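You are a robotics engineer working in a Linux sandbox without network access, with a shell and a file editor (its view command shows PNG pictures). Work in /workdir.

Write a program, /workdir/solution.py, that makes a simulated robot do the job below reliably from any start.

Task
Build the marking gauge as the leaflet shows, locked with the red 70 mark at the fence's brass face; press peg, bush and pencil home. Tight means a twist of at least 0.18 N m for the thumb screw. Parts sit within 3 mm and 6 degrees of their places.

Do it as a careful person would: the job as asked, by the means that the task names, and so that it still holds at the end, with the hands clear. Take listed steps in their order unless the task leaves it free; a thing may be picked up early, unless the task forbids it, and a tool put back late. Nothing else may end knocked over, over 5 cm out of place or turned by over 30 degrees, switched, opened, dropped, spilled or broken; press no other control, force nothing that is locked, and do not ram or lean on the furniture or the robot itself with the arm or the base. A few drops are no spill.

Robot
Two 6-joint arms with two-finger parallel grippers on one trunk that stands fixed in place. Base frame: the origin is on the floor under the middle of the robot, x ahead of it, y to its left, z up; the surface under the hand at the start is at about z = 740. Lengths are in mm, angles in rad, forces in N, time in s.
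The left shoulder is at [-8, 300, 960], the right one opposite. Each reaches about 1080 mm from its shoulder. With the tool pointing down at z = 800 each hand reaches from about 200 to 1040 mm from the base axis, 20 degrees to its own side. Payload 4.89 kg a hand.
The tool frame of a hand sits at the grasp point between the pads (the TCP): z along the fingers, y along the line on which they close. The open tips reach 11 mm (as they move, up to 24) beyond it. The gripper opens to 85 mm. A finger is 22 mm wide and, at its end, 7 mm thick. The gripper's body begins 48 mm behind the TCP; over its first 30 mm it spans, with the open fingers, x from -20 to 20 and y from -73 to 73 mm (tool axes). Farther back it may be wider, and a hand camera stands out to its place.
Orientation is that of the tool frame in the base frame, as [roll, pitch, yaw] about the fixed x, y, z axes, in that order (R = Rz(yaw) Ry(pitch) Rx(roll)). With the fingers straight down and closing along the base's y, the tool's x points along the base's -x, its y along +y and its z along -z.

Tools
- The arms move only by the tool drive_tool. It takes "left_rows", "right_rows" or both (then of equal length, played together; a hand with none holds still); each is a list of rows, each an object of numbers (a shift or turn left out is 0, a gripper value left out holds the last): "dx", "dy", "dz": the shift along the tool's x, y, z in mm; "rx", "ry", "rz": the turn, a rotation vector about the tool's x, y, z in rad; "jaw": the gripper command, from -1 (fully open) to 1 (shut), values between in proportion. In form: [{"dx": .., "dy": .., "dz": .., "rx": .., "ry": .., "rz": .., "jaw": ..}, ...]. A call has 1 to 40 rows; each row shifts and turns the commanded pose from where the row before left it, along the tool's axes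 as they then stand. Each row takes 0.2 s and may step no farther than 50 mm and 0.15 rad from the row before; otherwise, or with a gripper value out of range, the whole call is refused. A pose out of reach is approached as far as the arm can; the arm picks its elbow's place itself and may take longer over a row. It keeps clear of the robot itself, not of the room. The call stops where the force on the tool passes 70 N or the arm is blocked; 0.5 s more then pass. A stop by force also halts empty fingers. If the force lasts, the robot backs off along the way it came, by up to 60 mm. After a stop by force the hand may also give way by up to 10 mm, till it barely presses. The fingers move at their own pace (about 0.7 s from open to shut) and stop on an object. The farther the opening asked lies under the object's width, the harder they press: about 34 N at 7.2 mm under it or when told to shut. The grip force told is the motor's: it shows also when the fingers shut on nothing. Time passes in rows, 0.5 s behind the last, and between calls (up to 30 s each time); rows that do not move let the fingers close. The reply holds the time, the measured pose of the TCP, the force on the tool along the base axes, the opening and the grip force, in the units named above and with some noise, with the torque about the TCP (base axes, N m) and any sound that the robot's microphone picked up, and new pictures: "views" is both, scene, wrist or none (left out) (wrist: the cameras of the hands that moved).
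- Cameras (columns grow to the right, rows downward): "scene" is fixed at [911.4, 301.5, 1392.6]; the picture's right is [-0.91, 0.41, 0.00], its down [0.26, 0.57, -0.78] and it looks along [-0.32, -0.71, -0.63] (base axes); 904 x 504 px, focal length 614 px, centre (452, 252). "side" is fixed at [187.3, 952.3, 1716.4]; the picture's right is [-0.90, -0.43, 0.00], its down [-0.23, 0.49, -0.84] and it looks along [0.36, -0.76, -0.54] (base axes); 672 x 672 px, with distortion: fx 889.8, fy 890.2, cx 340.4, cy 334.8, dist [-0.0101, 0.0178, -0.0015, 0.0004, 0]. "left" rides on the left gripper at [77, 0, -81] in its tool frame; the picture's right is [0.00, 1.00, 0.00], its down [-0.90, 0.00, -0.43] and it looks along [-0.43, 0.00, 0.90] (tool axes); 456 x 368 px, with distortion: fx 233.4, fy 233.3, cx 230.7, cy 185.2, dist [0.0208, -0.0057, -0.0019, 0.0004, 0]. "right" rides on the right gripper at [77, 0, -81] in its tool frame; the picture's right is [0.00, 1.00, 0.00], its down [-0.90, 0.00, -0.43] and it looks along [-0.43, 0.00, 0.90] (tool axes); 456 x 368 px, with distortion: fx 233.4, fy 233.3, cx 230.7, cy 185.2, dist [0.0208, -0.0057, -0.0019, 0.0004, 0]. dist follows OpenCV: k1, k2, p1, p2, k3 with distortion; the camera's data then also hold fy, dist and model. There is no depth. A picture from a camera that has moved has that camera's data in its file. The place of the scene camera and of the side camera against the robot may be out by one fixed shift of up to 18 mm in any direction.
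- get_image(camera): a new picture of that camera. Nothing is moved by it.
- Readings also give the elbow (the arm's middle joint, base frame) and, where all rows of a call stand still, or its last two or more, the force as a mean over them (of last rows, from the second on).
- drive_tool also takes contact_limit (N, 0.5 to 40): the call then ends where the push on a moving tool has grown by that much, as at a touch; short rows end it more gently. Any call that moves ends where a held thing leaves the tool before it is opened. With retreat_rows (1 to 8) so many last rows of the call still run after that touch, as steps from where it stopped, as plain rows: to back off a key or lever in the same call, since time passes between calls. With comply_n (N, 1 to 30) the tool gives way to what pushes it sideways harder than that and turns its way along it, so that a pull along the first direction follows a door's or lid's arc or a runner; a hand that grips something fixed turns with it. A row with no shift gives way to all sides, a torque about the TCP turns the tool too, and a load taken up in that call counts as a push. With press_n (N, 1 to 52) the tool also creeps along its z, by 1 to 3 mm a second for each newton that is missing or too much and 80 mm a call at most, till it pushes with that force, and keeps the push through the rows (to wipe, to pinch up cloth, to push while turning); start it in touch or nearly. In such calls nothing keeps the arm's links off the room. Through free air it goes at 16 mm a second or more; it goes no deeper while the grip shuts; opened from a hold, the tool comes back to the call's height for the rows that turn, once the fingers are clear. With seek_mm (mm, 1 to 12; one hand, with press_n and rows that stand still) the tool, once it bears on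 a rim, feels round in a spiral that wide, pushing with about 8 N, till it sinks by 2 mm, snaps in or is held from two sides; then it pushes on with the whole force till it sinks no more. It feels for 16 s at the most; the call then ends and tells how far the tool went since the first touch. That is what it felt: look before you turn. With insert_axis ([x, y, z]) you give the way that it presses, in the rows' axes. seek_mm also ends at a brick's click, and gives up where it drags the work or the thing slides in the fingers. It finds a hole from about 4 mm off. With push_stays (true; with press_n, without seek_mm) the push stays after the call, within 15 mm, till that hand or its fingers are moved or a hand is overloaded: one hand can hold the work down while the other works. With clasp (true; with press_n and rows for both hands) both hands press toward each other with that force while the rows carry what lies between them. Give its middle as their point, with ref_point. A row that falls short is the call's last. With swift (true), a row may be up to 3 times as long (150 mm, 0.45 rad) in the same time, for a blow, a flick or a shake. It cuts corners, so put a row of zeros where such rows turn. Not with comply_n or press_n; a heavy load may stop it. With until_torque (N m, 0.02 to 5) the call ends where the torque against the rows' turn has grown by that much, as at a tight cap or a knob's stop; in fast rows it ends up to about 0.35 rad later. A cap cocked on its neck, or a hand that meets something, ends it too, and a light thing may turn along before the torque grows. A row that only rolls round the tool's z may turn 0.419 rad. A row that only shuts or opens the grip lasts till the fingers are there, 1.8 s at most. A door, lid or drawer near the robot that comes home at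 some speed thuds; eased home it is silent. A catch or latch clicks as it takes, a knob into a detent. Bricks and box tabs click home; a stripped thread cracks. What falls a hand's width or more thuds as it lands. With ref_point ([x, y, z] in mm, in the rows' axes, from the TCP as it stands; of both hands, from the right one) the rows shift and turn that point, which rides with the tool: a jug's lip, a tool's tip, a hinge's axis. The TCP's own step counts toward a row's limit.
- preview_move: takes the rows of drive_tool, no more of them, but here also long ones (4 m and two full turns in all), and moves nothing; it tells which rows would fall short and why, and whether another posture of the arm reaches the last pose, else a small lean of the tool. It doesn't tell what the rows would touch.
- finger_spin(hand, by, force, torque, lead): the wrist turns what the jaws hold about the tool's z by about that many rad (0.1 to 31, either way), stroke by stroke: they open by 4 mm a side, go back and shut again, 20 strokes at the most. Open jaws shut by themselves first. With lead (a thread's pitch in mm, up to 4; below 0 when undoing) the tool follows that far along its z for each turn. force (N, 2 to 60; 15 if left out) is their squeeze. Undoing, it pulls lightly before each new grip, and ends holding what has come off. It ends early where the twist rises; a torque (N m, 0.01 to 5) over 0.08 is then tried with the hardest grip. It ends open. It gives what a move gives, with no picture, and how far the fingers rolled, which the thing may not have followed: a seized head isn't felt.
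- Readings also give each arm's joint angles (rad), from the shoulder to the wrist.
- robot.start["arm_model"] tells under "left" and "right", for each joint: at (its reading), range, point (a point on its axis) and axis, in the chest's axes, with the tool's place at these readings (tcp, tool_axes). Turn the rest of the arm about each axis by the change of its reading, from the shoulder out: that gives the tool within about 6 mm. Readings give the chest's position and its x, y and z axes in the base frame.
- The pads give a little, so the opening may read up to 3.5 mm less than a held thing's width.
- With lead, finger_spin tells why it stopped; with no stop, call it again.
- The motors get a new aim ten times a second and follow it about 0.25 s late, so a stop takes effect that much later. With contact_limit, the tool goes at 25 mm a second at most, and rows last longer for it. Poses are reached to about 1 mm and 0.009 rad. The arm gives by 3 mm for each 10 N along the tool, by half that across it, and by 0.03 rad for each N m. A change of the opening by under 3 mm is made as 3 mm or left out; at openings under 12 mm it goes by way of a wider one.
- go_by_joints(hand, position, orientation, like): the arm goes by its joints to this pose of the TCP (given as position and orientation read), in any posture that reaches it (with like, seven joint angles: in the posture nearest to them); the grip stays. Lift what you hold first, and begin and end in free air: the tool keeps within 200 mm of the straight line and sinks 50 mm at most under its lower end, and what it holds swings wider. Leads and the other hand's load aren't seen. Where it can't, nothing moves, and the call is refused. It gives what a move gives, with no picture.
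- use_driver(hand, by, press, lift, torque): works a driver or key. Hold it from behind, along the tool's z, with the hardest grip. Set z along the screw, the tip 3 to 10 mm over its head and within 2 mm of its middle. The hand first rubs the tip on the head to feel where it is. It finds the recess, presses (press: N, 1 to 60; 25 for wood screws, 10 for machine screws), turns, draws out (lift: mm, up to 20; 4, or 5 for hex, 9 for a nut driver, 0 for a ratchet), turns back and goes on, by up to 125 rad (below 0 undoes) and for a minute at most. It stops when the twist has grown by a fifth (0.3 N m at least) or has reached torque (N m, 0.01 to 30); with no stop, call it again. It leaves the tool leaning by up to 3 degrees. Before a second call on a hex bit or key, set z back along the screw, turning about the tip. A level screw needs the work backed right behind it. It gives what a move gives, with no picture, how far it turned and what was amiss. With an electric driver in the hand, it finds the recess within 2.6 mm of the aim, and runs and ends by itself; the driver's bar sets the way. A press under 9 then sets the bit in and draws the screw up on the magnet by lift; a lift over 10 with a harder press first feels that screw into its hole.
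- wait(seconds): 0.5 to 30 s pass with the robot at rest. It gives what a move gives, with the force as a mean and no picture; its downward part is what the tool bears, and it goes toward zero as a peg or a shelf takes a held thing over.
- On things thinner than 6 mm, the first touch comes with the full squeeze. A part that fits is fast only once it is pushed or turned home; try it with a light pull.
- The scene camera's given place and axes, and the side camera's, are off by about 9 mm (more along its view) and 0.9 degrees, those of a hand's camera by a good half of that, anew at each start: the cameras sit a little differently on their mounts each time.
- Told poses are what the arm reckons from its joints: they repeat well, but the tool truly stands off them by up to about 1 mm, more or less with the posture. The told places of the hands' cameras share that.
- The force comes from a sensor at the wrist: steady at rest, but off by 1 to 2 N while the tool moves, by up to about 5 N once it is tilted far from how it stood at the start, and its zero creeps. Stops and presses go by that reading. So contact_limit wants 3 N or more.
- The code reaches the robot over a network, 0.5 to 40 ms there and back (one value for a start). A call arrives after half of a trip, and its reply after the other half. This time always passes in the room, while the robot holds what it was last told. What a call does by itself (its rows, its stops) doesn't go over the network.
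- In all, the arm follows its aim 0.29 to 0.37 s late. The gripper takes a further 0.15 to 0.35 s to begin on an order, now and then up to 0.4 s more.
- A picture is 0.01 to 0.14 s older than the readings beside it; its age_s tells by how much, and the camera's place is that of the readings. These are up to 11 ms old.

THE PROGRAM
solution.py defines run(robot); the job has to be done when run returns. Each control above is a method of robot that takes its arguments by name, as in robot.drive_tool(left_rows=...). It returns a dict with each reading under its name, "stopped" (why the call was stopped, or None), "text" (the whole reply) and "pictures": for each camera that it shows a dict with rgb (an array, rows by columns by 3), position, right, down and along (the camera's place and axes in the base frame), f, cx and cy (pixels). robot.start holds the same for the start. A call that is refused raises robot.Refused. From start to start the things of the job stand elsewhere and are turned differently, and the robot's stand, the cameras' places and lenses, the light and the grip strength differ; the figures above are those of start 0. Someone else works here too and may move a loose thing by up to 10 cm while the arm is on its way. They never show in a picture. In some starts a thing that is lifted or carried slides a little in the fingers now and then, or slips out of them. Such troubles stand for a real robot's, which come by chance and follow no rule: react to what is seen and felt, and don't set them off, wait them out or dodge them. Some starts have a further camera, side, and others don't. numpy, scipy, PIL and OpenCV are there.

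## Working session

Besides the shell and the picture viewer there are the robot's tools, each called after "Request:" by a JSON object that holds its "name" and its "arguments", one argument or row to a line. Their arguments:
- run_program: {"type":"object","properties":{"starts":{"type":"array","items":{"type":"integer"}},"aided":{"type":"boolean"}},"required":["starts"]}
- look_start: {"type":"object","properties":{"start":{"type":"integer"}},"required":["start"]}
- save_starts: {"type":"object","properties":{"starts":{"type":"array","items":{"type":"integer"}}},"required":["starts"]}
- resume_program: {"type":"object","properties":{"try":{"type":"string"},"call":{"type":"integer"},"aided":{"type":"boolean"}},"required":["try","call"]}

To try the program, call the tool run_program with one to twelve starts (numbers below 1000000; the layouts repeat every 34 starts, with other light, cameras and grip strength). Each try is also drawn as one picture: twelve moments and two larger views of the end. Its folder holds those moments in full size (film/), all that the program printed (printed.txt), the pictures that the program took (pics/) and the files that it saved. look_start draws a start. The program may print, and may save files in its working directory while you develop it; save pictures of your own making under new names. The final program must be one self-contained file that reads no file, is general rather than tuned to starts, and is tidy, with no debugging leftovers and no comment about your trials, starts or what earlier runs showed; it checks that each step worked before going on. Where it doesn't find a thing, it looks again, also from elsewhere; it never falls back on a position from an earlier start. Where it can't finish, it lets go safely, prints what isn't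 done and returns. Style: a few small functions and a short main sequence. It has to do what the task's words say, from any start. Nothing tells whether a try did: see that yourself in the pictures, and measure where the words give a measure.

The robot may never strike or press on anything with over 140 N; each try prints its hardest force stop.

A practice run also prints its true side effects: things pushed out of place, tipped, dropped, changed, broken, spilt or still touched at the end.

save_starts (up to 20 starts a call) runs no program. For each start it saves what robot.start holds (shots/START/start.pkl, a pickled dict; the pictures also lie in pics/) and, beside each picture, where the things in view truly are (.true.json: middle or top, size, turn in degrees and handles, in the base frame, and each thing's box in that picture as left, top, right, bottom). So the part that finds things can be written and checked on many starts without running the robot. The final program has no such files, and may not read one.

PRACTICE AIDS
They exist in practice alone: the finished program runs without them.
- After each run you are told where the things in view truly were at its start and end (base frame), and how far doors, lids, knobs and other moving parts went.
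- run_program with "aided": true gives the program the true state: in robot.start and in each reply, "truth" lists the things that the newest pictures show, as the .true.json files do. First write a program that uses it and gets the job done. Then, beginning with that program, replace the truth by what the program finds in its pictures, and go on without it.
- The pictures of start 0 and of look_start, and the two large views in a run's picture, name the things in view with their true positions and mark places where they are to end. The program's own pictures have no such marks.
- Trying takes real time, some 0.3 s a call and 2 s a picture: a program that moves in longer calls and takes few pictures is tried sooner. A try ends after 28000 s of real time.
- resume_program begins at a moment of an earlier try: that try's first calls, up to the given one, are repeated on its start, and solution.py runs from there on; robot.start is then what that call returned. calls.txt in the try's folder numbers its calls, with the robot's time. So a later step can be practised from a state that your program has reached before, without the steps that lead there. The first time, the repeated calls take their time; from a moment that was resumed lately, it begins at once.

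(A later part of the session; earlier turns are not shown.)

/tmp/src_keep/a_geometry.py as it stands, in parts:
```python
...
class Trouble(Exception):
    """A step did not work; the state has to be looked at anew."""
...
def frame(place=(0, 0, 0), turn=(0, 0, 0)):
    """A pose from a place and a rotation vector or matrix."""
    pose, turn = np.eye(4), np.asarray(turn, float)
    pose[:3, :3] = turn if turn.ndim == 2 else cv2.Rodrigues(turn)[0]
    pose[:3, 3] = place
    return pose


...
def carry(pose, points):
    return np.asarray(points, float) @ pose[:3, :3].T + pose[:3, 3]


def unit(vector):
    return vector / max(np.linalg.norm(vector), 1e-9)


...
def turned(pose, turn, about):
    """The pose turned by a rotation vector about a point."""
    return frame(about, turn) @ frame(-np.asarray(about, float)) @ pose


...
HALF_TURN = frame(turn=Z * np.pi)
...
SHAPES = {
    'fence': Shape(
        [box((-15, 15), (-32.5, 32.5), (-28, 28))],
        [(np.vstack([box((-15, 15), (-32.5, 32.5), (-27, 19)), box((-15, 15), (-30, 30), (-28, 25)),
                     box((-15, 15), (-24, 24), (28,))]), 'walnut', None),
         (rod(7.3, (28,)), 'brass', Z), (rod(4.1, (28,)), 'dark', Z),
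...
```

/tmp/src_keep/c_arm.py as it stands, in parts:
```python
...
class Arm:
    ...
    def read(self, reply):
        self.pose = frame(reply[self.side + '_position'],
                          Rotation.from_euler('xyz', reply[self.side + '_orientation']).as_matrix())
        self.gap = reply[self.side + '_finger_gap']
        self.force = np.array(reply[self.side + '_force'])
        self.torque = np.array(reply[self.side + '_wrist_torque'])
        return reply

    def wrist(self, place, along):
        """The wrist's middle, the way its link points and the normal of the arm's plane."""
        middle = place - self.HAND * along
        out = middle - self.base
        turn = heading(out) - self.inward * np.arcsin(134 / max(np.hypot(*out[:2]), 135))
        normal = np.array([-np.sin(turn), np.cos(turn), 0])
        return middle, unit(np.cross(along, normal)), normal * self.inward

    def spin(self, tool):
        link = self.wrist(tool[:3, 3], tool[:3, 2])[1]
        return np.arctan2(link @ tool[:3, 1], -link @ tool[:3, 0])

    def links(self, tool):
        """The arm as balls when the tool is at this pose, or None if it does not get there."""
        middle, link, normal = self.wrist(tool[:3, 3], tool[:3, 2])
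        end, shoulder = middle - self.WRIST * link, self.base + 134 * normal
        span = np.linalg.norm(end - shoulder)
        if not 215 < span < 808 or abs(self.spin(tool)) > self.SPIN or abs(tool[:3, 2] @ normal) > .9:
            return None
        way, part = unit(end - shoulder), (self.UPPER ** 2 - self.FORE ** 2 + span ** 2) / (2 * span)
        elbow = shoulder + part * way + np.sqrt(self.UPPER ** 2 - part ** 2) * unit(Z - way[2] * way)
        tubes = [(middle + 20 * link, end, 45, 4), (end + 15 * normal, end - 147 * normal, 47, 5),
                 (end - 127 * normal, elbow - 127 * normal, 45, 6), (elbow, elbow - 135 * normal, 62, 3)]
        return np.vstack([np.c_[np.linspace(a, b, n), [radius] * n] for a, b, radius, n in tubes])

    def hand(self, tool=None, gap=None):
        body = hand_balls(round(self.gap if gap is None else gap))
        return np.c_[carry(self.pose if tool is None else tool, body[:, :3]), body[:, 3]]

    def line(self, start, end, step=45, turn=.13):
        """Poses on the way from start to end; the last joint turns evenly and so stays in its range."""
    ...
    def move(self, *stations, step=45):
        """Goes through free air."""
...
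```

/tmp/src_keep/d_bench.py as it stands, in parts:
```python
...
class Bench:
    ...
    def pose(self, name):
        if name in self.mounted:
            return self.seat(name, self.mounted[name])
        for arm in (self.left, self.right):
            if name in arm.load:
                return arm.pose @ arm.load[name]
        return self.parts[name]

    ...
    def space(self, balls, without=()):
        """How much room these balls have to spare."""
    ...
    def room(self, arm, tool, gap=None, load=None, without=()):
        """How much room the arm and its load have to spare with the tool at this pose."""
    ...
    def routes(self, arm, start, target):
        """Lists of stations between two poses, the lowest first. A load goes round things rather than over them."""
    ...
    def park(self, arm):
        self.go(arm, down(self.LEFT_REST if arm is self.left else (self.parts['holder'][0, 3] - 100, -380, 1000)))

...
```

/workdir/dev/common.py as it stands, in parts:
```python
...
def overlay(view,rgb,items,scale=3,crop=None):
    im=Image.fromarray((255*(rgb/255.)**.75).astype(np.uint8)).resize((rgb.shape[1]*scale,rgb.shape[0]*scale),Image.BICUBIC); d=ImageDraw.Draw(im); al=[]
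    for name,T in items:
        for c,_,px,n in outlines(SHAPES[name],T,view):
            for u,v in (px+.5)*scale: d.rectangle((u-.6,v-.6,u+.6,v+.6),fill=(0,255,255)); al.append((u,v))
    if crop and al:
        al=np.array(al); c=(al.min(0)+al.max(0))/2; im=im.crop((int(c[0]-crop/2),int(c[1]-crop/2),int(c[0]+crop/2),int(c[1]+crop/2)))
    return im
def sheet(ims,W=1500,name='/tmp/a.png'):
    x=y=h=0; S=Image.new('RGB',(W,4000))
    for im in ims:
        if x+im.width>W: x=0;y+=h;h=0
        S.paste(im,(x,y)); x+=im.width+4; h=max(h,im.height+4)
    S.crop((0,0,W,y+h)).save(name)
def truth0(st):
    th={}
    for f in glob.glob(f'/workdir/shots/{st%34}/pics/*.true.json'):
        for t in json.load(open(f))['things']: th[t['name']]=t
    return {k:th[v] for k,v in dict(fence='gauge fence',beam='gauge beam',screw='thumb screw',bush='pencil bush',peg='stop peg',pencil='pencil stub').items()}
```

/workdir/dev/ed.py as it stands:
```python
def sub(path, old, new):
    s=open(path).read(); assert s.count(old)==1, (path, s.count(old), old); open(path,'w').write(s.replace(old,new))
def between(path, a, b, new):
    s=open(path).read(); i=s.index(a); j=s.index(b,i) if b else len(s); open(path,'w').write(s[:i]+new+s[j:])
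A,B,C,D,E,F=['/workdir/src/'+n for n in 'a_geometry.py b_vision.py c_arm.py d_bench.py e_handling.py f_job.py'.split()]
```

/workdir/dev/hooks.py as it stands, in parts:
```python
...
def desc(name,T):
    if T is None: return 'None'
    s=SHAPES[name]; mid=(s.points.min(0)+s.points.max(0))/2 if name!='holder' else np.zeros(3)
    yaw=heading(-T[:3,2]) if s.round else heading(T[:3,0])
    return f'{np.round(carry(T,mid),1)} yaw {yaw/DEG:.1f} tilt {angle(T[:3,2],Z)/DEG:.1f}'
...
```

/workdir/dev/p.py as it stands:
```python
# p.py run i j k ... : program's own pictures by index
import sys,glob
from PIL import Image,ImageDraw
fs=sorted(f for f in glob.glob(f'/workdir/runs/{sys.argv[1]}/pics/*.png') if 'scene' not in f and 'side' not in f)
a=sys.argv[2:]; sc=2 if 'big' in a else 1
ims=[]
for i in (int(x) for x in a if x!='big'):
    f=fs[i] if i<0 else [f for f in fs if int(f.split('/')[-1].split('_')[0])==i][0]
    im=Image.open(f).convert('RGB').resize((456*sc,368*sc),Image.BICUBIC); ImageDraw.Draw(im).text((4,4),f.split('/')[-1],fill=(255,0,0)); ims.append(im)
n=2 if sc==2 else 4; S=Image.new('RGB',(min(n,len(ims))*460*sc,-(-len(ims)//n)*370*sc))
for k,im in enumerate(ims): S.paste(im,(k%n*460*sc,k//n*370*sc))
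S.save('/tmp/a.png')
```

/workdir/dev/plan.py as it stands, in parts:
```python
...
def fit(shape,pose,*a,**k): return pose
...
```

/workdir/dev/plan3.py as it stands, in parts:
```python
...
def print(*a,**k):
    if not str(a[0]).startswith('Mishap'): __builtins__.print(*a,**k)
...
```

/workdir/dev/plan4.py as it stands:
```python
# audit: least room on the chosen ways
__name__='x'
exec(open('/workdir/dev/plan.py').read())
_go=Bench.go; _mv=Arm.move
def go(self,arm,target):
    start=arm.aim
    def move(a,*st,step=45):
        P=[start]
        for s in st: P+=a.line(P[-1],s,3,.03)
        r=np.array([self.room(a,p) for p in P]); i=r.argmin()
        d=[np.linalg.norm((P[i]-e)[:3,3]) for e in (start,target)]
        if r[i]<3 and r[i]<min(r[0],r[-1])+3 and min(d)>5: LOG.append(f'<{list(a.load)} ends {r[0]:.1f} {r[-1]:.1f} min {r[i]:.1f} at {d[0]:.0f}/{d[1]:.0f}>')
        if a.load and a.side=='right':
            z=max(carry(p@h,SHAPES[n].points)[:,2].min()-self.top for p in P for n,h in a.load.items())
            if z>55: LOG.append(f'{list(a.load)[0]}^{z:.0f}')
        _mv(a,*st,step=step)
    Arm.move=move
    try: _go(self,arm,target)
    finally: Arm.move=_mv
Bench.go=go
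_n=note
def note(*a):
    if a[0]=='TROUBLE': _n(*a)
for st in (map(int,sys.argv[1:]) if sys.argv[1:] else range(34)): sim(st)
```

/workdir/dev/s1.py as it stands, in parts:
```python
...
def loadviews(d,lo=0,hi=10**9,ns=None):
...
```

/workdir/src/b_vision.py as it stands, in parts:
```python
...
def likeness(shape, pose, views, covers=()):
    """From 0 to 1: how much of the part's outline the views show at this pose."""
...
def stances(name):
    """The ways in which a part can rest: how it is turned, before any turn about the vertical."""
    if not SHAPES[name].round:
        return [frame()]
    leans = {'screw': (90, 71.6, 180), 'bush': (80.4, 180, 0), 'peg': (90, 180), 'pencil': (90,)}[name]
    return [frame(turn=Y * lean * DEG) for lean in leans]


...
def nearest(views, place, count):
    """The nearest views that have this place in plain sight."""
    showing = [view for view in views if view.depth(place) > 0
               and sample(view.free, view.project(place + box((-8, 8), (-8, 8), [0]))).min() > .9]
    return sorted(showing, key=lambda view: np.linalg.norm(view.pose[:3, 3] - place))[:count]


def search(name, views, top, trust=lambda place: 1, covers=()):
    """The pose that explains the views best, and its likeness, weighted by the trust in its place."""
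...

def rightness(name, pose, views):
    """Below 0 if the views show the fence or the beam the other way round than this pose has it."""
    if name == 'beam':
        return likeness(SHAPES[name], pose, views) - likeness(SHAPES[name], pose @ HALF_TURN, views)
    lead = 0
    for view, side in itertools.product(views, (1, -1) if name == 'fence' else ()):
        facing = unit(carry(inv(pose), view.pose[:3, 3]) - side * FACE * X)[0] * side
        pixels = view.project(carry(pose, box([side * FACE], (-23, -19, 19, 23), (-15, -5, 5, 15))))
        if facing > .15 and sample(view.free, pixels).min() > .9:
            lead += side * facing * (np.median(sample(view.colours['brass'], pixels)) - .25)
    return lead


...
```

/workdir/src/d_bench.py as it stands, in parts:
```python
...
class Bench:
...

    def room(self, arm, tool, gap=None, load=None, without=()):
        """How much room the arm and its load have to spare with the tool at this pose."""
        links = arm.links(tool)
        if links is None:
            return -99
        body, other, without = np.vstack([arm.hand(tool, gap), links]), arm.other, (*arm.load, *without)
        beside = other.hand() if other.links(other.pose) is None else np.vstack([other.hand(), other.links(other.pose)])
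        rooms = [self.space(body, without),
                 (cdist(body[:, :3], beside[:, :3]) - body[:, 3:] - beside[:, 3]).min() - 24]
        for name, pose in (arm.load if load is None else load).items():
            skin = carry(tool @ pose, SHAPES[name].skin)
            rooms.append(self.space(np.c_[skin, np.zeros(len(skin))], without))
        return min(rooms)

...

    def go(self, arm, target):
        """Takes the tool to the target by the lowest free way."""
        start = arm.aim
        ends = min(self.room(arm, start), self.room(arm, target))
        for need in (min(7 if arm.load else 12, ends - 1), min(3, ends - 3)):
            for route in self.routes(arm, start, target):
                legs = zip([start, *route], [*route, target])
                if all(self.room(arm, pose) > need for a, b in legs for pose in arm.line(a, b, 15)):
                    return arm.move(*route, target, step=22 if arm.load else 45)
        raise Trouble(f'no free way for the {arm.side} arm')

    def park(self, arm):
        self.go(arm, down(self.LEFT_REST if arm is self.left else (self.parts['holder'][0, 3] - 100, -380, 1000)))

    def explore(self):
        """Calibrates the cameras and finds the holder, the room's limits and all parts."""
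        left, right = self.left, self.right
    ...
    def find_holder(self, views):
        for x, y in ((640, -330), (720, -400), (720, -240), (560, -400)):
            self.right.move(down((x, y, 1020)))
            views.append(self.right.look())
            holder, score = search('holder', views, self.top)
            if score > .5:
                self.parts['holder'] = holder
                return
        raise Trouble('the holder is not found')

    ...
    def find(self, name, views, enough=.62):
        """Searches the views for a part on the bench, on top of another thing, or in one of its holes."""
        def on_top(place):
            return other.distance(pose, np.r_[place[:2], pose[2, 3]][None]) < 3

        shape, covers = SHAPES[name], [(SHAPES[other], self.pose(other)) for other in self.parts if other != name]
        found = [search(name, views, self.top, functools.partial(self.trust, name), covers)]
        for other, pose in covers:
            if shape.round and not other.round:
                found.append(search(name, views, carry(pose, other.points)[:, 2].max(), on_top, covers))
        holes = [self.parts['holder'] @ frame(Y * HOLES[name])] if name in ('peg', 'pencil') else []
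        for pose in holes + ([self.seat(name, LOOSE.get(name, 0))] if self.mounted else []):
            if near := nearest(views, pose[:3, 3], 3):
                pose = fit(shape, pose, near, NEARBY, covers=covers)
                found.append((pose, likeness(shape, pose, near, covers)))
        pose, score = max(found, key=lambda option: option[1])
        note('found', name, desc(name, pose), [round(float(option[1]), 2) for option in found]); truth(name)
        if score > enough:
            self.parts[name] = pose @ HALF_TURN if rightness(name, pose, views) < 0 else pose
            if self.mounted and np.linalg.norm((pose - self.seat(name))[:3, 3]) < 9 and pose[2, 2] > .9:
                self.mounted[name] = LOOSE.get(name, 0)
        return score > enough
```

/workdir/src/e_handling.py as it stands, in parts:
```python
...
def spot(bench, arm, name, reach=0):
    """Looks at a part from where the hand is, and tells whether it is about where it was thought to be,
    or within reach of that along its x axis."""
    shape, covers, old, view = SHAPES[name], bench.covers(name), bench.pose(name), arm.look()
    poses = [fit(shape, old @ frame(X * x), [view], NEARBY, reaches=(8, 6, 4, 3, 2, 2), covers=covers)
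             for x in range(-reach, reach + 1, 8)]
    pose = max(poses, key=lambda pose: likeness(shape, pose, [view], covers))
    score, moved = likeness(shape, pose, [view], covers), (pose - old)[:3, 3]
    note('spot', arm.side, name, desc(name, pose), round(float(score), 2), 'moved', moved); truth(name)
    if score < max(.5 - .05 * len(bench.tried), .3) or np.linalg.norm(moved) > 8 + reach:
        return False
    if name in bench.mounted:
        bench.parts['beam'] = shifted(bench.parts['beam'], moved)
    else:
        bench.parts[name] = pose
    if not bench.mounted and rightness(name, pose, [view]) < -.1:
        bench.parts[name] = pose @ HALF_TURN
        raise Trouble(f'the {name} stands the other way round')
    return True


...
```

View /tmp/a.png

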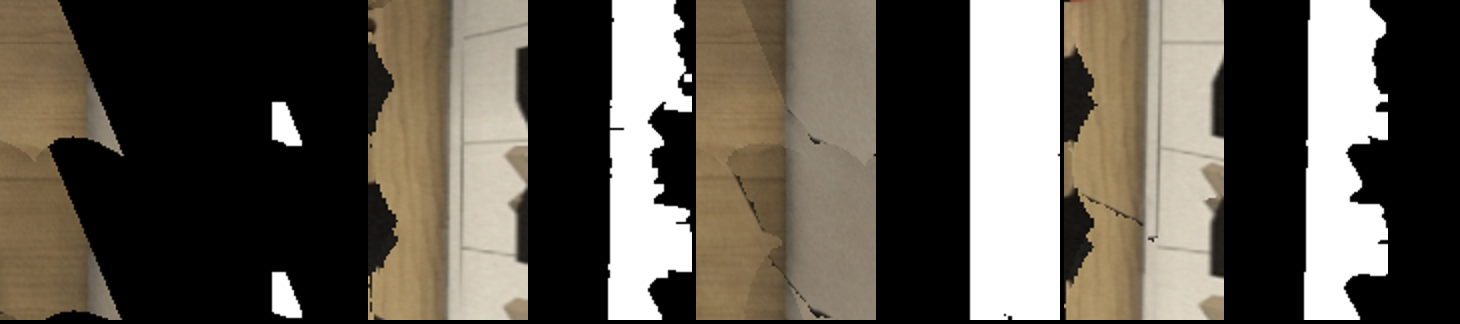

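```bash
cd /workdir && export OMP_NUM_THREADS=1; cat > /tmp/t.py <<'E'
__name__='x'
exec(open('/workdir/dev/s1.py').read())
ims=[]
for lo,hi in ((18,20),(56,58)):
    V=loadviews('runs/039_start133',lo,hi); top=V[1].e['top']
    V[0].pose=V[0].told@V[1].e['mount']
    h,s=search('holder',V,top); print(desc('holder',h),s)
    T=frame((785,-553,776)); T=fit(SHAPES['holder'],T,V,ON_BENCH); print(desc('holder',T),likeness(SHAPES['holder'],T,V))
    ims+=[overlay(v,v.rgb,[('holder',h)],2) for v in V]
for v in loadviews('runs/039_start133',22,26): print(v.e['tool'][:3,3])
sheet(ims,1840)
E
python3 /tmp/t.py
```

```text
[ 783.8 -427.2  776.4] yaw -180.0 tilt 0.0 0.613152
[ 784.1 -553.4  776. ] yaw -0.0 tilt 0.0 0.7946478
[ 783.3 -553.5  775.7] yaw -0.1 tilt 0.0 0.8906543
[ 783.  -553.6  776. ] yaw -0.1 tilt 0.0 0.89249086
[ 773.4 -347.1  930. ]
[ 773.  -207.1  930.3]
[772.7 -67.  930.1]
```

View /tmp/a.png

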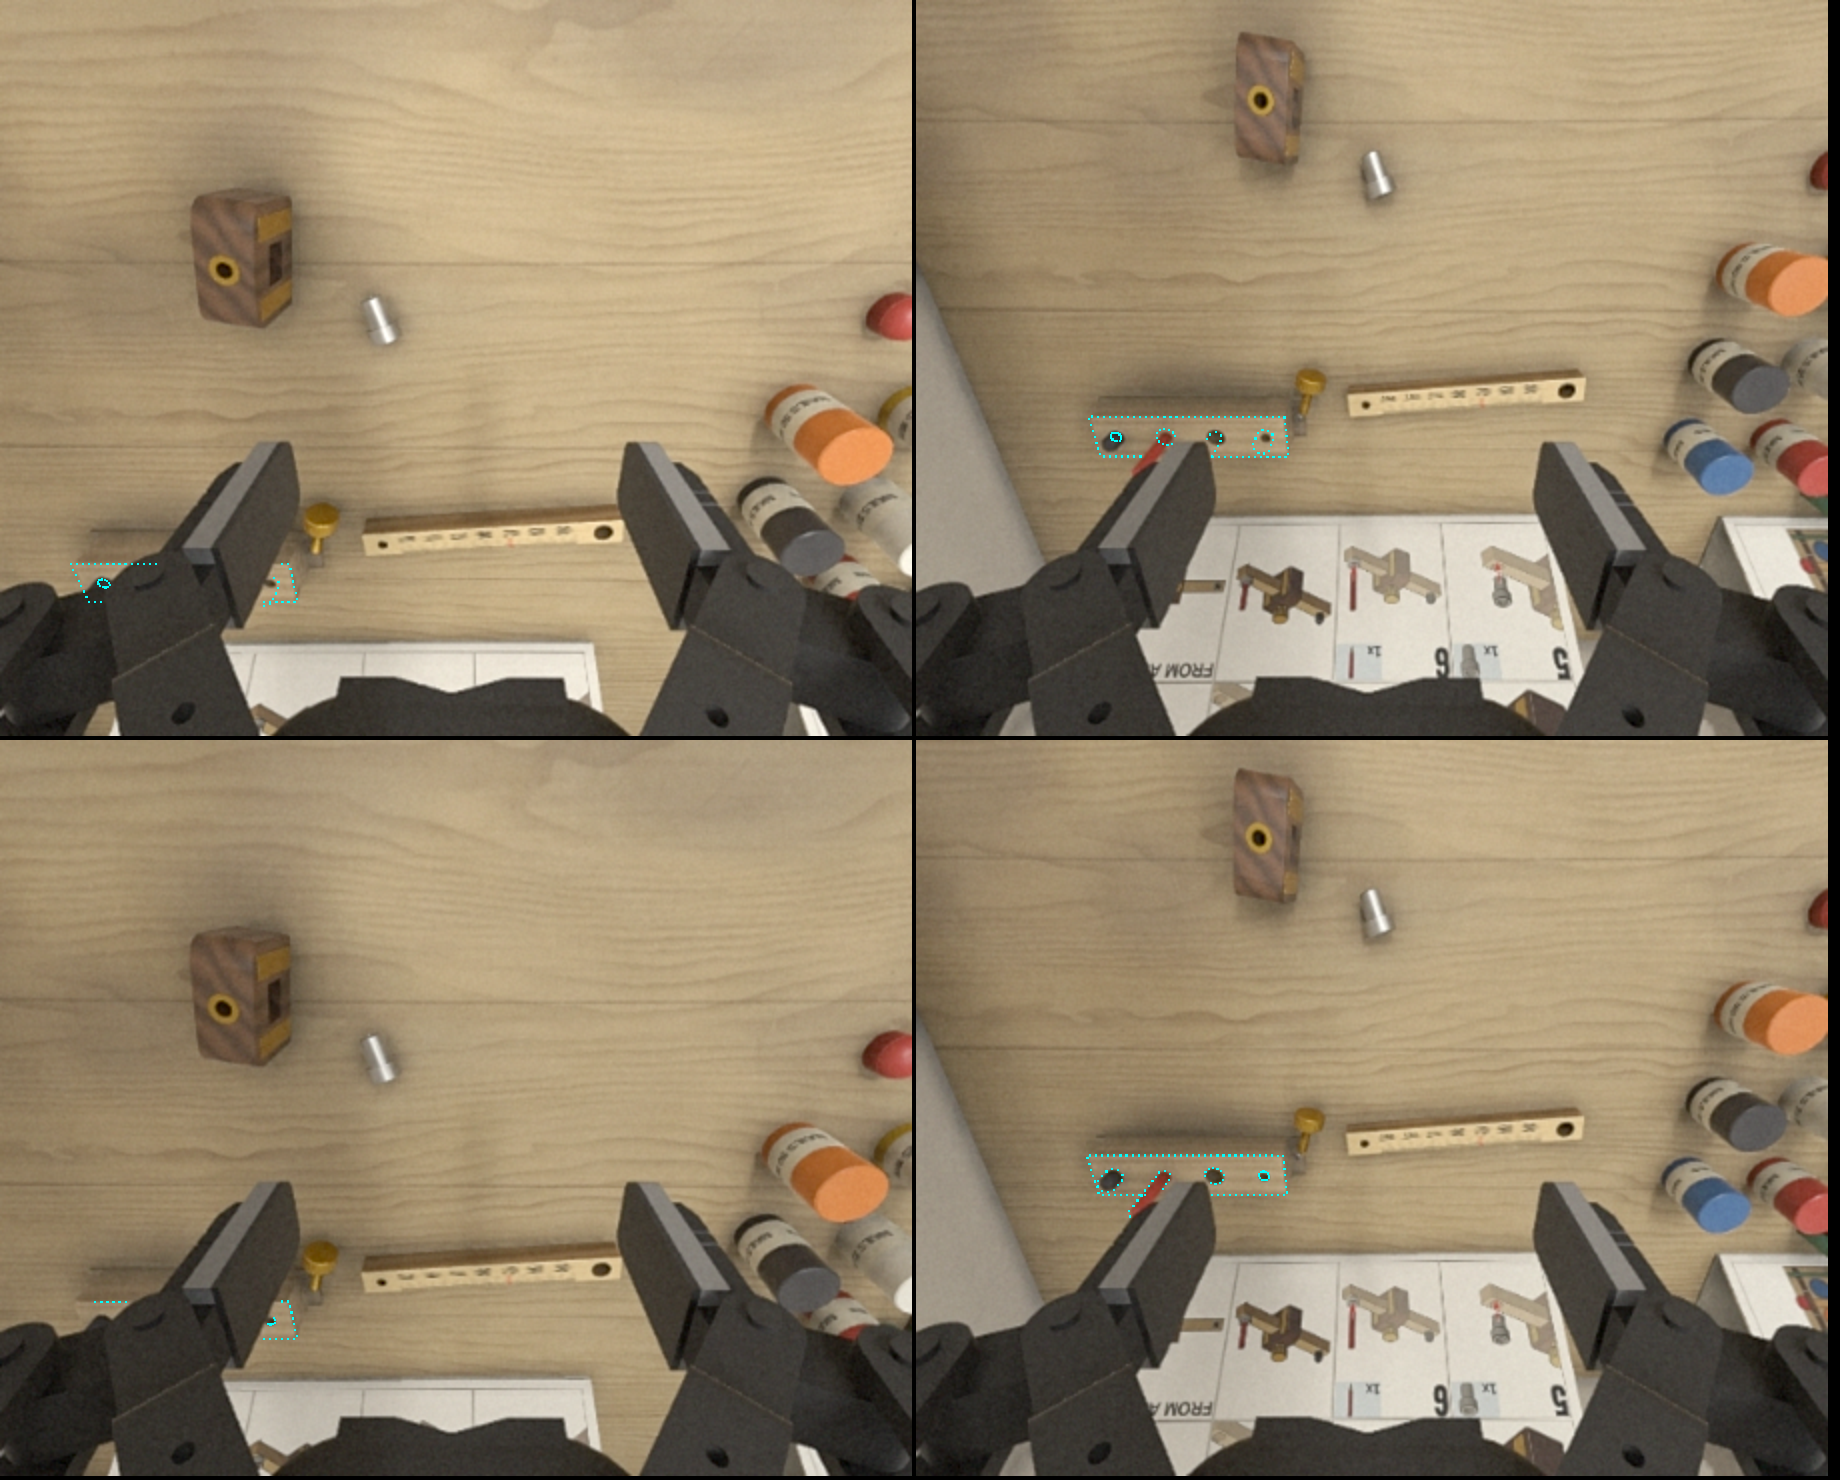

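```bash
cd /workdir && ls runs/038_start133/pics | grep -E "(right|left).png" | tr '\n' ' ' | sed 's/_right.png//g; s/_left.png/L/g'; echo; ls runs/038_start117/pics | grep -E "(right|left).png" | tr '\n' ' ' | sed 's/_right.png//g; s/_left.png/L/g'
```

```text
000L 000 005 007 010 012 014 017 019 022 025 027 029 032 034 036 039 041 043 046 051 053 056 058 060 063 065 068 071 073 076 078 080 083 085 087 090 092 097L 100L 102L 104L 107L 109L 111L 114L 120 134 148 155L 165L 174L 182 185 212 218L 226L 232L 239L 245L 252L 258L 265L 271L 283L 287 290 327 342L 358 361 390 393 403 405 407 409 412 415 440 442 444 446 448 451 478 480 482 484 486 489 508 520 522 524 526 528 531 
000L 000 005 007 010 012 014 017 019 022 025 027 030 032 034 037 039 041 044 046 051L 054L 056L 058L 061L 063L 065L 068L 074 094 115 117 119 122 126 144 153L 164L 180 182 184 187 189 191 193 195 199 210L 220L 228L 236 240 257 271 283L 289L 296L 303L 310L 316L 323L 329L 335L 347L 351 355 393 401L 409 413 444 447 
```

```bash
cd /workdir && python3 dev/p.py 038_start133 409 412 415 440 444 446 451 478 482 484 489 508 520 524 528 531; cp /tmp/a.png /tmp/b.png; python3 dev/p.py 038_start117 144 153 164 182 189 199 220 228
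```

```text
(no output)
```

View /tmp/b.png

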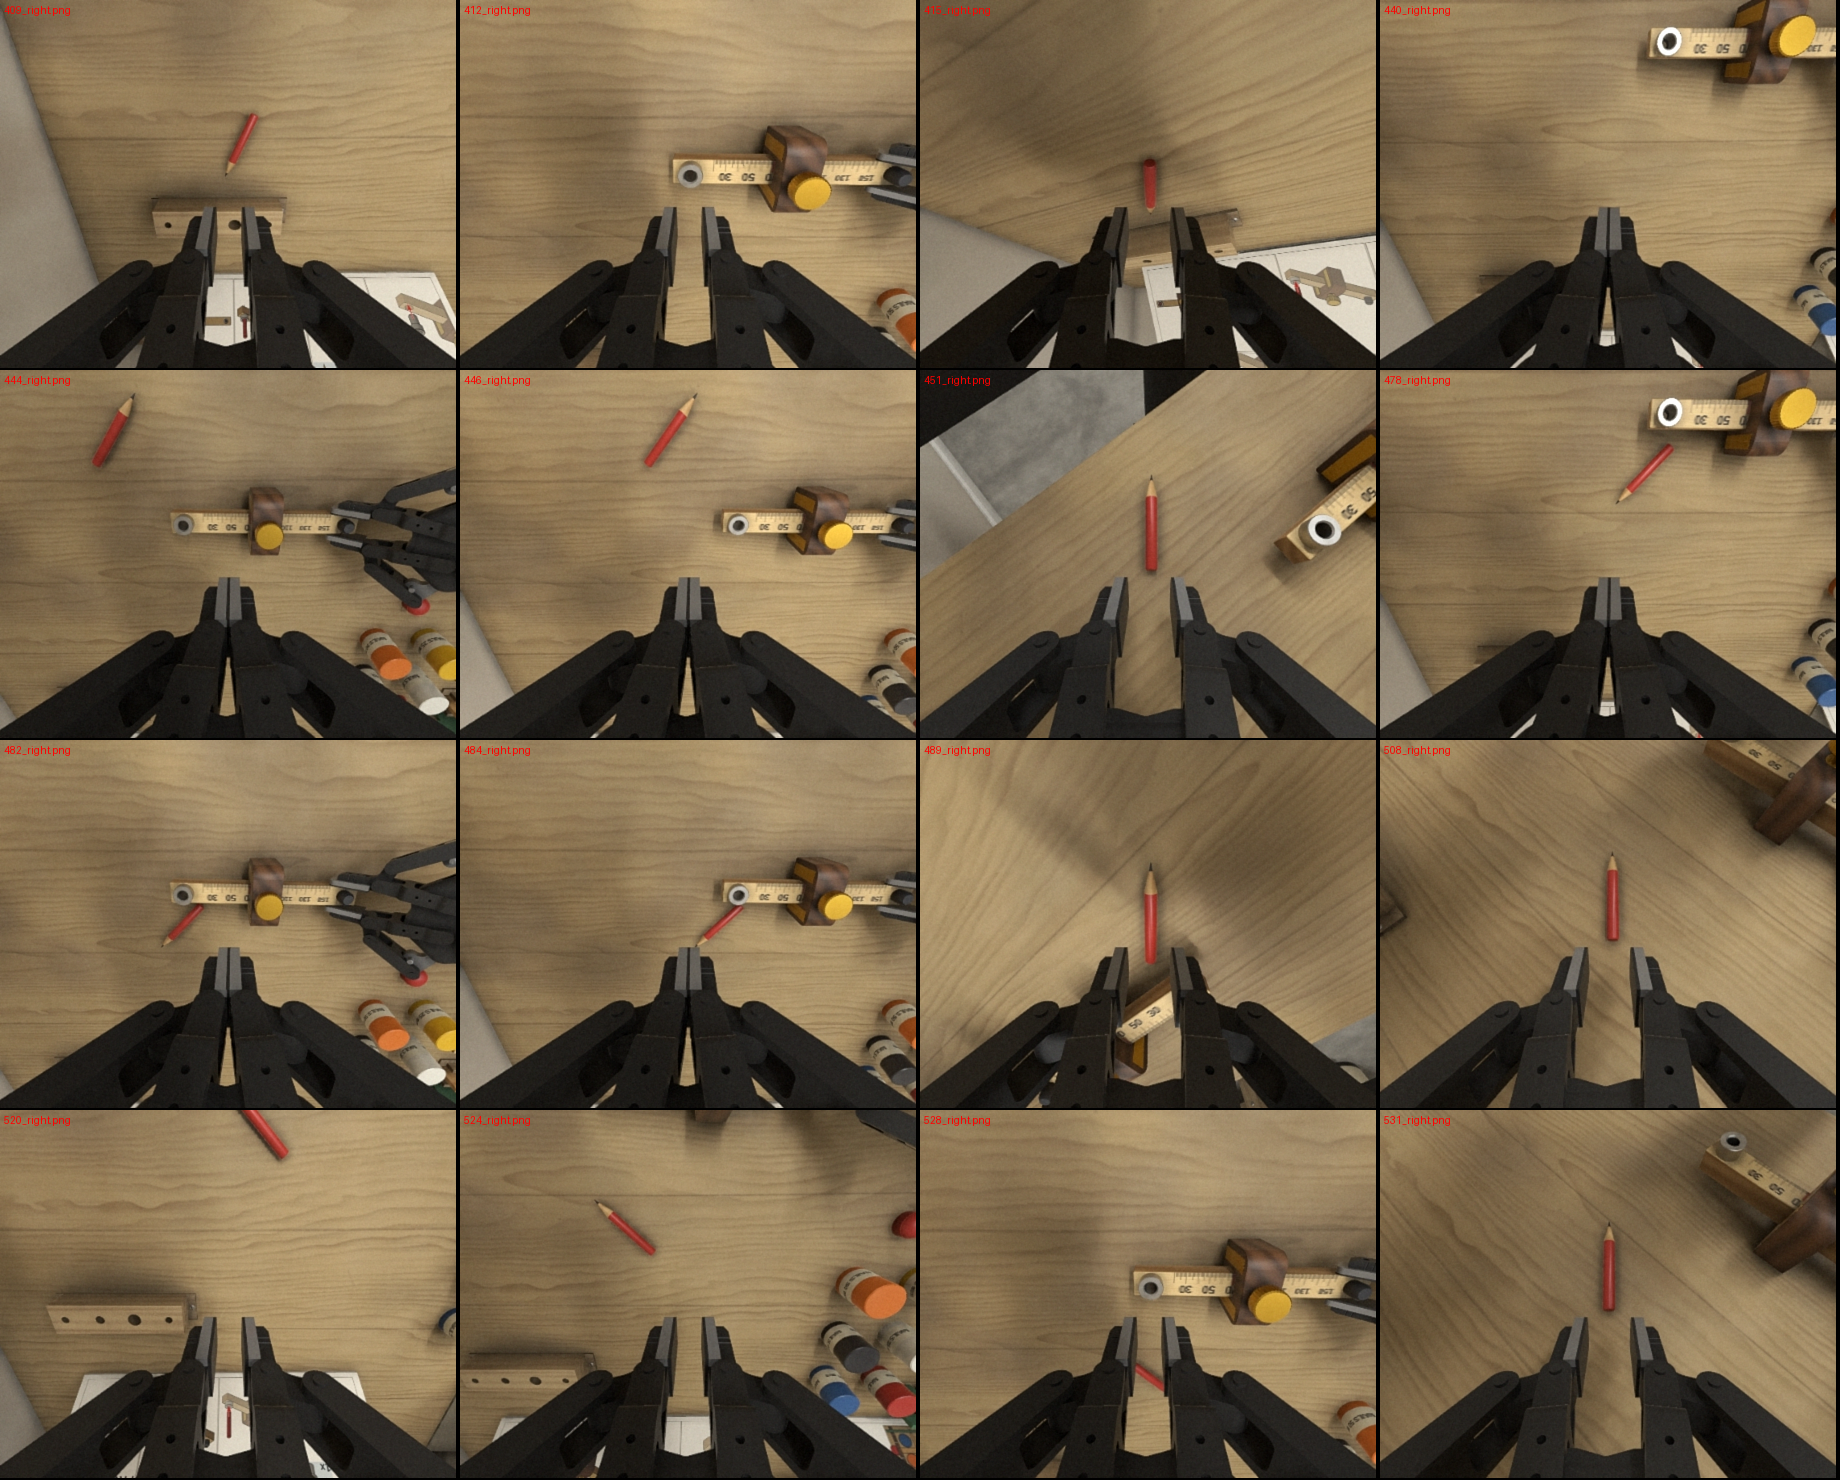

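View /tmp/a.png

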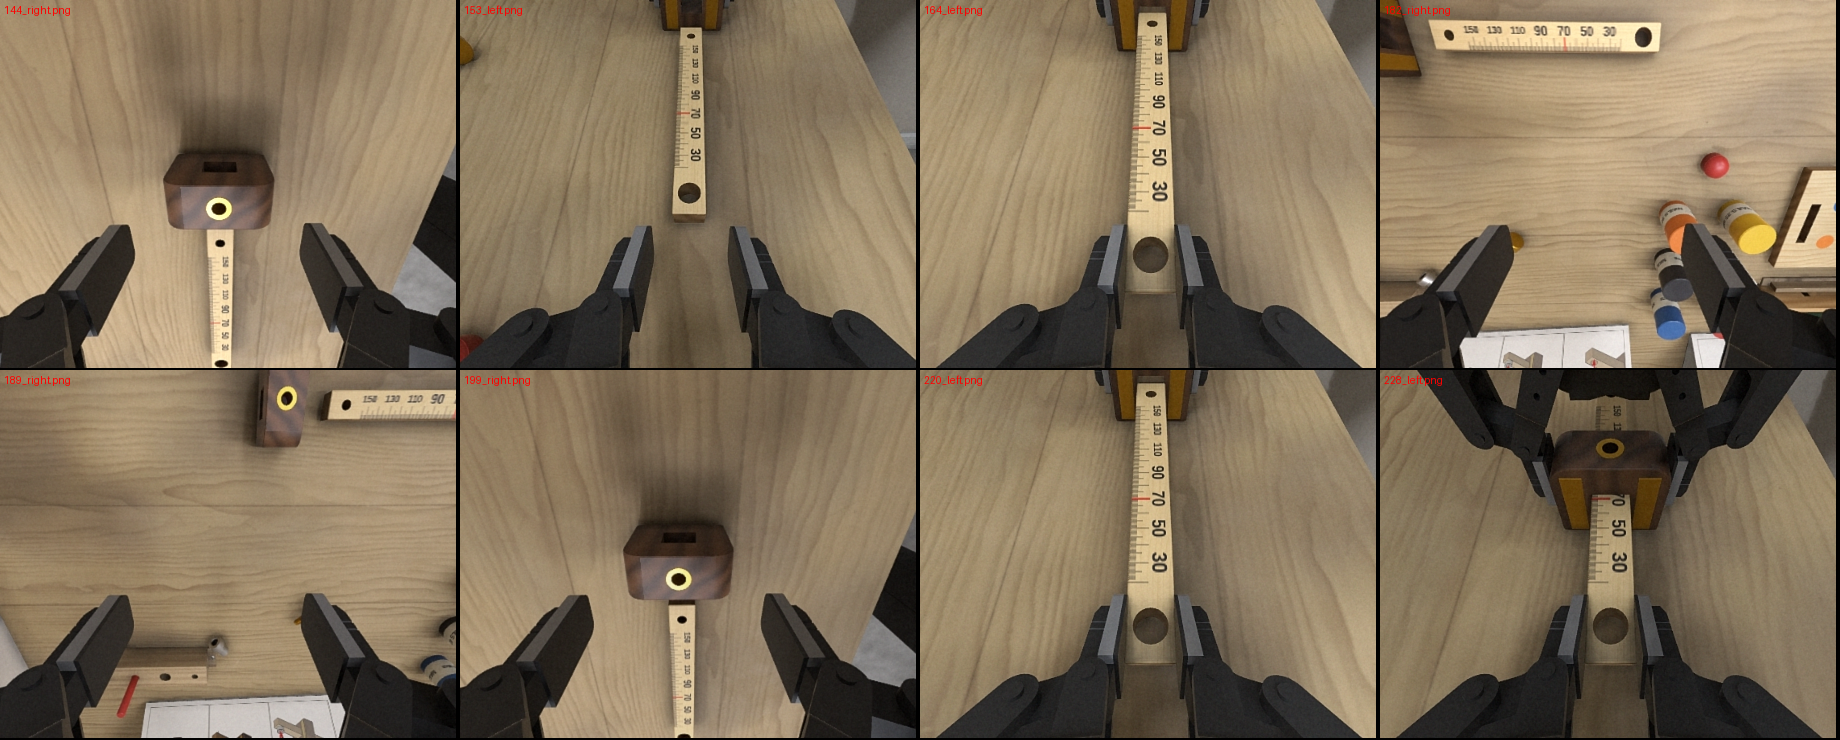

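```bash
cd /workdir && export OMP_NUM_THREADS=1; python3 - <<'E'
exec(open('dev/ed.py').read())
between(C,"    def links(self, tool):","    def hand(self",'''    def links(self, tool):
        """The arm as balls when the tool is at this pose, and the share of its range that this takes."""
        middle, link, normal = self.wrist(tool[:3, 3], tool[:3, 2])
        end, shoulder = middle - self.WRIST * link, self.base + 134 * normal
        span = np.linalg.norm(end - shoulder)
        strain = max(215 / span, span / 808, abs(self.spin(tool)) / self.SPIN, abs(tool[:3, 2] @ normal) / .9)
        way, part = unit(end - shoulder), (self.UPPER ** 2 - self.FORE ** 2 + span ** 2) / (2 * span)
        elbow = shoulder + part * way + np.sqrt(max(self.UPPER ** 2 - part ** 2, 0)) * unit(Z - way[2] * way)
        tubes = [(middle + 20 * link, end, 45, 4), (end + 15 * normal, end - 147 * normal, 47, 5),
                 (end - 127 * normal, elbow - 127 * normal, 45, 6), (elbow, elbow - 135 * normal, 62, 3)]
        return np.array([(*(a + (b - a) * i / (n - 1)), radius) for a, b, radius, n in tubes for i in range(n)]), strain

''')
between(D,"    def room(self, arm","        for name, pose in (arm.load if",'''    def room(self, arm, tool, gap=None, load=None, without=(), limit=1):
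        """How much room the arm and its load have to spare with the tool at this pose."""
        links, strain = arm.links(tool)
        if strain > limit:
            return -99
        body, other, without = np.vstack([arm.hand(tool, gap), links]), arm.other, (*arm.load, *without)
        beside = np.vstack([other.hand(), other.links(other.pose)[0]])
        rooms = [self.space(body, without),
                 (cdist(body[:, :3], beside[:, :3]) - body[:, 3:] - beside[:, 3]).min() - 24]
''')
between(D,"    def go(self, arm","    def park(",'''    def go(self, arm, target):
        """Takes the tool to the target by the lowest free way. Only near its ends may that be as narrow as they are."""
        def free(pose):
            near = [room - slack + np.linalg.norm((pose - end)[:2, 3]) / 10 for end, room in ends]
            return self.room(arm, pose, limit=limit) > min(wish, *near)

        start = arm.aim
        limit = max(1, arm.links(start)[1], arm.links(target)[1]) + .005
        ends = [(end, self.room(arm, end, limit=limit)) for end in (start, target)]
        for wish, slack in ((7 if arm.load else 12, 1), (3, 3)):
            for route in self.routes(arm, start, target):
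                if all(free(pose) for a, b in zip([start, *route], [*route, target]) for pose in arm.line(a, b, 15)):
                    return arm.move(*route, target, step=22 if arm.load else 45)
        raise Trouble(f'no free way for the {arm.side} arm')

''')
sub(B,"leans = {'screw': (90, 71.6, 180), 'bush': (80.4, 180, 0), 'peg': (90, 180), 'pencil': (90,)}[name]","leans = {'screw': (90, 71.6, 180, 0), 'bush': (80.4, 180, 0), 'peg': (90, 180, 0), 'pencil': (90,)}[name]")
E
grep -n "links(" src/*.py dev/*.py | grep -v "^src/c_arm.py.*def"; timeout 570 python3 dev/b1.py peg; timeout 500 python3 dev/plan4.py
```

```text
src/d_bench.py:56:        links, strain = arm.links(tool)
src/d_bench.py:60:        beside = np.vstack([other.hand(), other.links(other.pose)[0]])
src/d_bench.py:89:        limit = max(1, arm.links(start)[1], arm.links(target)[1]) + .005
dev/q2.py:13:        t=back(tool,by); body=np.vstack([arm.hand(t,width+14),arm.links(t)]); P,r=body[:,:3],body[:,3]
   032_start43_272 peg 0.74 err 64.7 [ 437.8 -245.9  755.2] yaw -153.7 tilt 180.0 true [469.0, -302.0, 747.0] -128.0 90
   032_start43_281 peg 0.77 err 11.3 [ 475.7 -306.   755.2] yaw 134.9 tilt 180.0 true [469.0, -302.0, 747.0] -128.0 90
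   033_start47_379 peg 0.75 err 72.0 [ 398.7 -254.1  754.6] yaw -154.8 tilt 180.0 true [442.0, -311.0, 747.0] -158.0 90
peg 35 good 32 median [0.93, 0.61, 0.0] 0.6s
0 screw^76 peg^65 bush^72 pencil^67 rows 284s cpu 9s
1 beam^63 screw^76 peg^65 bush^57 pencil^67 rows 287s cpu 12s
2 screw^76 peg^65 bush^70 pencil^67 rows 309s cpu 8s
3 screw^76 peg^65 bush^72 pencil^67 rows 312s cpu 7s
4 screw^76 peg^65 bush^72 pencil^67 rows 278s cpu 6s
5 beam^63 screw^76 peg^65 bush^57 pencil^67 rows 302s cpu 23s
6 <['fence'] ends 16.5 16.5 min -99.0 at 370/271> screw^96 peg^65 bush^57 pencil^67 rows 293s cpu 7s
7 screw^76 peg^65 bush^57 pencil^67 rows 283s cpu 7s
8 beam^98 screw^94 peg^65 bush^57 pencil^67 rows 300s cpu 15s
9 screw^99 peg^65 bush^57 pencil^67 rows 273s cpu 6s
10 screw^99 peg^65 bush^72 pencil^67 rows 283s cpu 6s
11 screw^99 peg^65 bush^57 pencil^67 rows 285s cpu 5s
12 screw^76 peg^65 bush^57 pencil^67 rows 295s cpu 6s
13 screw^99 peg^65 bush^72 pencil^67 rows 306s cpu 7s
14 screw^76 peg^65 bush^57 pencil^67 rows 287s cpu 7s
15 screw^99 peg^65 bush^57 pencil^67 rows 302s cpu 8s
16 screw^76 peg^65 bush^57 pencil^67 rows 270s cpu 5s
17 screw^96 peg^65 bush^57 pencil^67 rows 292s cpu 9s
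18 screw^99 peg^65 bush^57 pencil^67 rows 301s cpu 8s
19 screw^76 peg^65 bush^57 pencil^67 rows 281s cpu 5s
20 screw^99 peg^65 bush^57 pencil^67 rows 308s cpu 9s
21 screw^88 peg^65 bush^70 pencil^67 rows 306s cpu 8s
22 screw^76 peg^65 bush^57 pencil^67 rows 285s cpu 7s
23 screw^99 peg^65 bush^62 pencil^67 rows 296s cpu 8s
24 screw^76 peg^65 bush^57 pencil^67 rows 278s cpu 5s
25 screw^76 peg^65 bush^57 pencil^67 rows 276s cpu 5s
26 screw^76 peg^65 bush^67 pencil^67 rows 274s cpu 5s
27 beam^98 screw^96 peg^65 bush^68 pencil^67 rows 287s cpu 12s
28 screw^99 peg^65 bush^72 pencil^67 rows 293s cpu 7s
29 screw^99 peg^65 bush^72 pencil^67 rows 309s cpu 8s
30 screw^76 peg^65 bush^57 pencil^67 rows 280s cpu 6s
31 beam^98 screw^76 peg^65 bush^57 pencil^67 rows 273s cpu 24s
32 screw^93 peg^65 bush^70 pencil^67 rows 318s cpu 10s
33 screw^76 peg^65 bush^72 pencil^67 rows 306s cpu 13s
```

```bash
cd /workdir && python3 - <<'E'
import glob,re
for f in sorted(glob.glob('runs/*/notes.txt')):
    L=open(f).read().split('\n'); bad=[l for l in L if re.search(r'TRUE (beam|fence) \[.*?\] \S+ (\d+)',l) and int(re.search(r'TRUE (beam|fence) \[.*?\] \S+ (\d+)',l).group(2))>25]
    sl=[l for l in L if re.search('TROUBLE the (beam|fence) has slipped',l)]
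    if bad or sl: print(f[5:-10],len(sl),'DROP' if any('DROP' in l for l in L) else '',bad[:1])
E
cat dev/xdrop.py
```

```text
031_start0 1  []
031_start3 1  []
032_start34 2  []
032_start43 2  []
033_start35 2 DROP []
033_start47 1 DROP []
033_start48 1 DROP []
033_start49 2 DROP []
033_start51 1 DROP []
033_start52 1 DROP []
034_start35 1 DROP []
034_start48 2 DROP []
034_start49 2 DROP []
034_start52 2 DROP []
034_start53 1 DROP []
034_start58 1 DROP ["[95 t152]    TRUE fence [412.0, -214.0, 765.0] 84.0 66 {'foot_top_z': [740.0, 790.0]}"]
035_start37 2 DROP []
035_start39 2 DROP []
035_start42 1 DROP ["[95 t152]    TRUE beam [659.0, -202.0, 749.0] 91.0 180 {'foot_top_z': [740.0, 759.0]}"]
035_start45 2 DROP []
035_start49 1 DROP []
035_start53 2 DROP []
036_start60 1  []
037_start70 2 DROP []
039_start131 1  []


# ---- injected drops (practice only)
import random as _rnd
_go=Bench.go; _budget={}
def _go_drop(self,arm,target):
    if not _budget: _rnd.seed(int(abs(self.top*1e4))); _budget.update(screw=2,peg=2,bush=2,pencil=2,fence=1,beam=1)
    name=[*arm.load][0] if arm.load else None
    if name and _budget[name] and _rnd.random()<.7:
        _budget[name]-=1; robot=arm.robot
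        class Dropper:
            def drive_tool(_,right_rows,**kw):
                moving=[i for i,r in enumerate(right_rows) if abs(r['dx'])+abs(r['dy'])+abs(r['dz'])>.5]
                k=_rnd.choice(moving[len(moving)//3:]); rows=[dict(r) for r in right_rows[:k+3]]
                rows[k]['jaw']=float(np.clip(1-(arm.gap+14)/42.5,-1,1))
                robot.drive_tool(right_rows=rows); robot.drive_tool(right_rows=[{'dz':-40}]*2 if name in('fence','beam') else [{'dz':-10}])
                r=robot.drive_tool(right_rows=[{'jaw':1}]); r['stopped']='INJECTED: the held thing left the tool'; note('DROP',name,r['right_position']); return r
        arm.robot=Dropper()
        try: return _go(self,arm,target)
        finally: arm.robot=robot
    return _go(self,arm,target)
Bench.go=_go_drop
```

```bash
cd /workdir && export OMP_NUM_THREADS=1; sed -i 's/((7 if arm.load else 12, 1), (3, 3))/((5 if arm.load else 12, 1), (3, 3))/' src/d_bench.py; python3 dev/plan4.py 1 5 8 26 27 31
cat > dev/b2.py <<'E'
__name__='x'
exec(open('/workdir/dev/s1.py').read())
R=[]
for d in sorted(glob.glob('runs/03*')):
    try: V=loadviews(d,17,40)
    except Exception: continue
    V=[v for v in V if v.e['side']=='right']
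    i=[k for k,v in enumerate(V) if abs(v.e['tool'][2,3]-1020)<5]
    if not i: continue
    i=i[0]; A=V[i-1:i+1]; top=V[i].e['top']; A[0].pose=A[0].told@A[1].e['mount']; S=SHAPES['holder']
    h,s=search('holder',A,top); r=h@frame(Y*126)@HALF_TURN
    t=truth0(int(d.split('start')[1]))['peg']['centre']
    near=nearest(V[i+1:i+10],carry(h,Y*84),3); f=fit(S,h,near,ON_BENCH)
    R.append((s,likeness(S,h,A[-1:]),likeness(S,r,A[-1:]),np.linalg.norm(h[:2,3]-t[:2]),likeness(S,f,near),likeness(S,f@frame(Y*126)@HALF_TURN,near)))
    if s<.75 or R[-1][3]>4: print(d,np.round(R[-1],2).tolist())
R=np.array(R); print(len(R),R.min(0).round(2).tolist(),np.median(R,0).round(2).tolist(),R.max(0).round(2).tolist())
E
python3 dev/b2.py
```

```text
1 beam^63 screw^76 peg^65 bush^57 pencil^67 rows 287s cpu 10s
5 beam^63 screw^76 peg^65 bush^57 pencil^67 rows 295s cpu 16s
8 beam^63 screw^94 peg^65 bush^57 pencil^67 rows 300s cpu 11s
26 screw^76 peg^65 bush^67 pencil^67 rows 274s cpu 5s
27 beam^63 screw^96 peg^65 bush^68 pencil^67 rows 287s cpu 9s
31 beam^63 screw^76 peg^65 bush^57 pencil^67 rows 273s cpu 11s
runs/030_start8 [0.86, 0.79, 0.4, 4.56, 0.9, 0.47]
runs/039_start133 [0.61, 0.61, 0.89, 125.78, 0.5, 0.9]
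62 [0.61, 0.61, 0.4, 0.23, 0.5, 0.45] [0.88, 0.91, 0.59, 0.83, 0.91, 0.48] [0.94, 0.95, 0.89, 125.78, 0.93, 0.9]
```

```bash
cd /workdir && export OMP_NUM_THREADS=1; python3 - <<'E'
exec(open('dev/ed.py').read())
sub(B,'''def rightness(name, pose, views):
    """Below 0 if the views show the fence or the beam the other way round than this pose has it."""
    if name == 'beam':
        return likeness(SHAPES[name], pose, views) - likeness(SHAPES[name], pose @ HALF_TURN, views)
''','''def reverse(name, pose):
    return turned(pose, Z * np.pi, carry(pose, SHAPES[name].points.mean(0)))


def rightness(name, pose, views):
    """Below 0 if the views show a wooden part the other way round than this pose has it."""
    if name in ('beam', 'holder'):
        return likeness(SHAPES[name], pose, views) - likeness(SHAPES[name], reverse(name, pose), views)
''')
sub(D,"""                self.parts['holder'] = holder
                return""","""                self.parts['holder'] = reverse('holder', holder) if rightness('holder', holder, views) < 0 else holder
                return""")
sub(D,"self.parts[name] = pose @ HALF_TURN if rightness","self.parts[name] = reverse(name, pose) if rightness")
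sub(E,"        bench.parts[name] = pose @ HALF_TURN\n","        bench.parts[name] = reverse(name, pose)\n")
E
cat > /tmp/t.py <<'E'
__name__='x'
exec(open('/workdir/dev/s1.py').read())
d='runs/039_start135'; ims=[]
for close,lo,hi in ((307,294,302),(325,314,320),(349,338,344)):
    V=loadviews(d,lo,hi); C=loadviews(d,ns=[close]); top=V[0].e['top']; tr=lambda p:np.linalg.norm(p[:2]-(779,-574))<40
    for W in (V,V+C,C):
        p,s=search('bush',W,top,tr); print(len(W),desc('bush',p),round(float(s),2))
    p,s=search('bush',V,top,tr)
    ims+=[overlay(v,v.rgb,[('bush',p)],6,300) for v in nearest(V,p[:3,3],3)+C]
sheet(ims,1220)
E
python3 /tmp/t.py
```

```text
4 [ 779.7 -574.6  750.1] yaw -103.3 tilt 80.4 0.86
5 [ 779.6 -574.2  750.1] yaw -104.2 tilt 80.4 0.81
1 [ 778.3 -573.5  750.1] yaw -100.4 tilt 80.4 0.72
4 [ 778.7 -575.4  750.1] yaw -105.4 tilt 80.4 0.87
5 [ 778.4 -575.   750.1] yaw -105.7 tilt 80.4 0.82
1 [ 777.4 -574.5  750.1] yaw -103.0 tilt 80.4 0.72
4 [ 778.  -576.2  750.1] yaw -107.6 tilt 80.4 0.87
5 [ 777.4 -575.9  750.1] yaw -110.0 tilt 80.4 0.77
1 None 0.0
```

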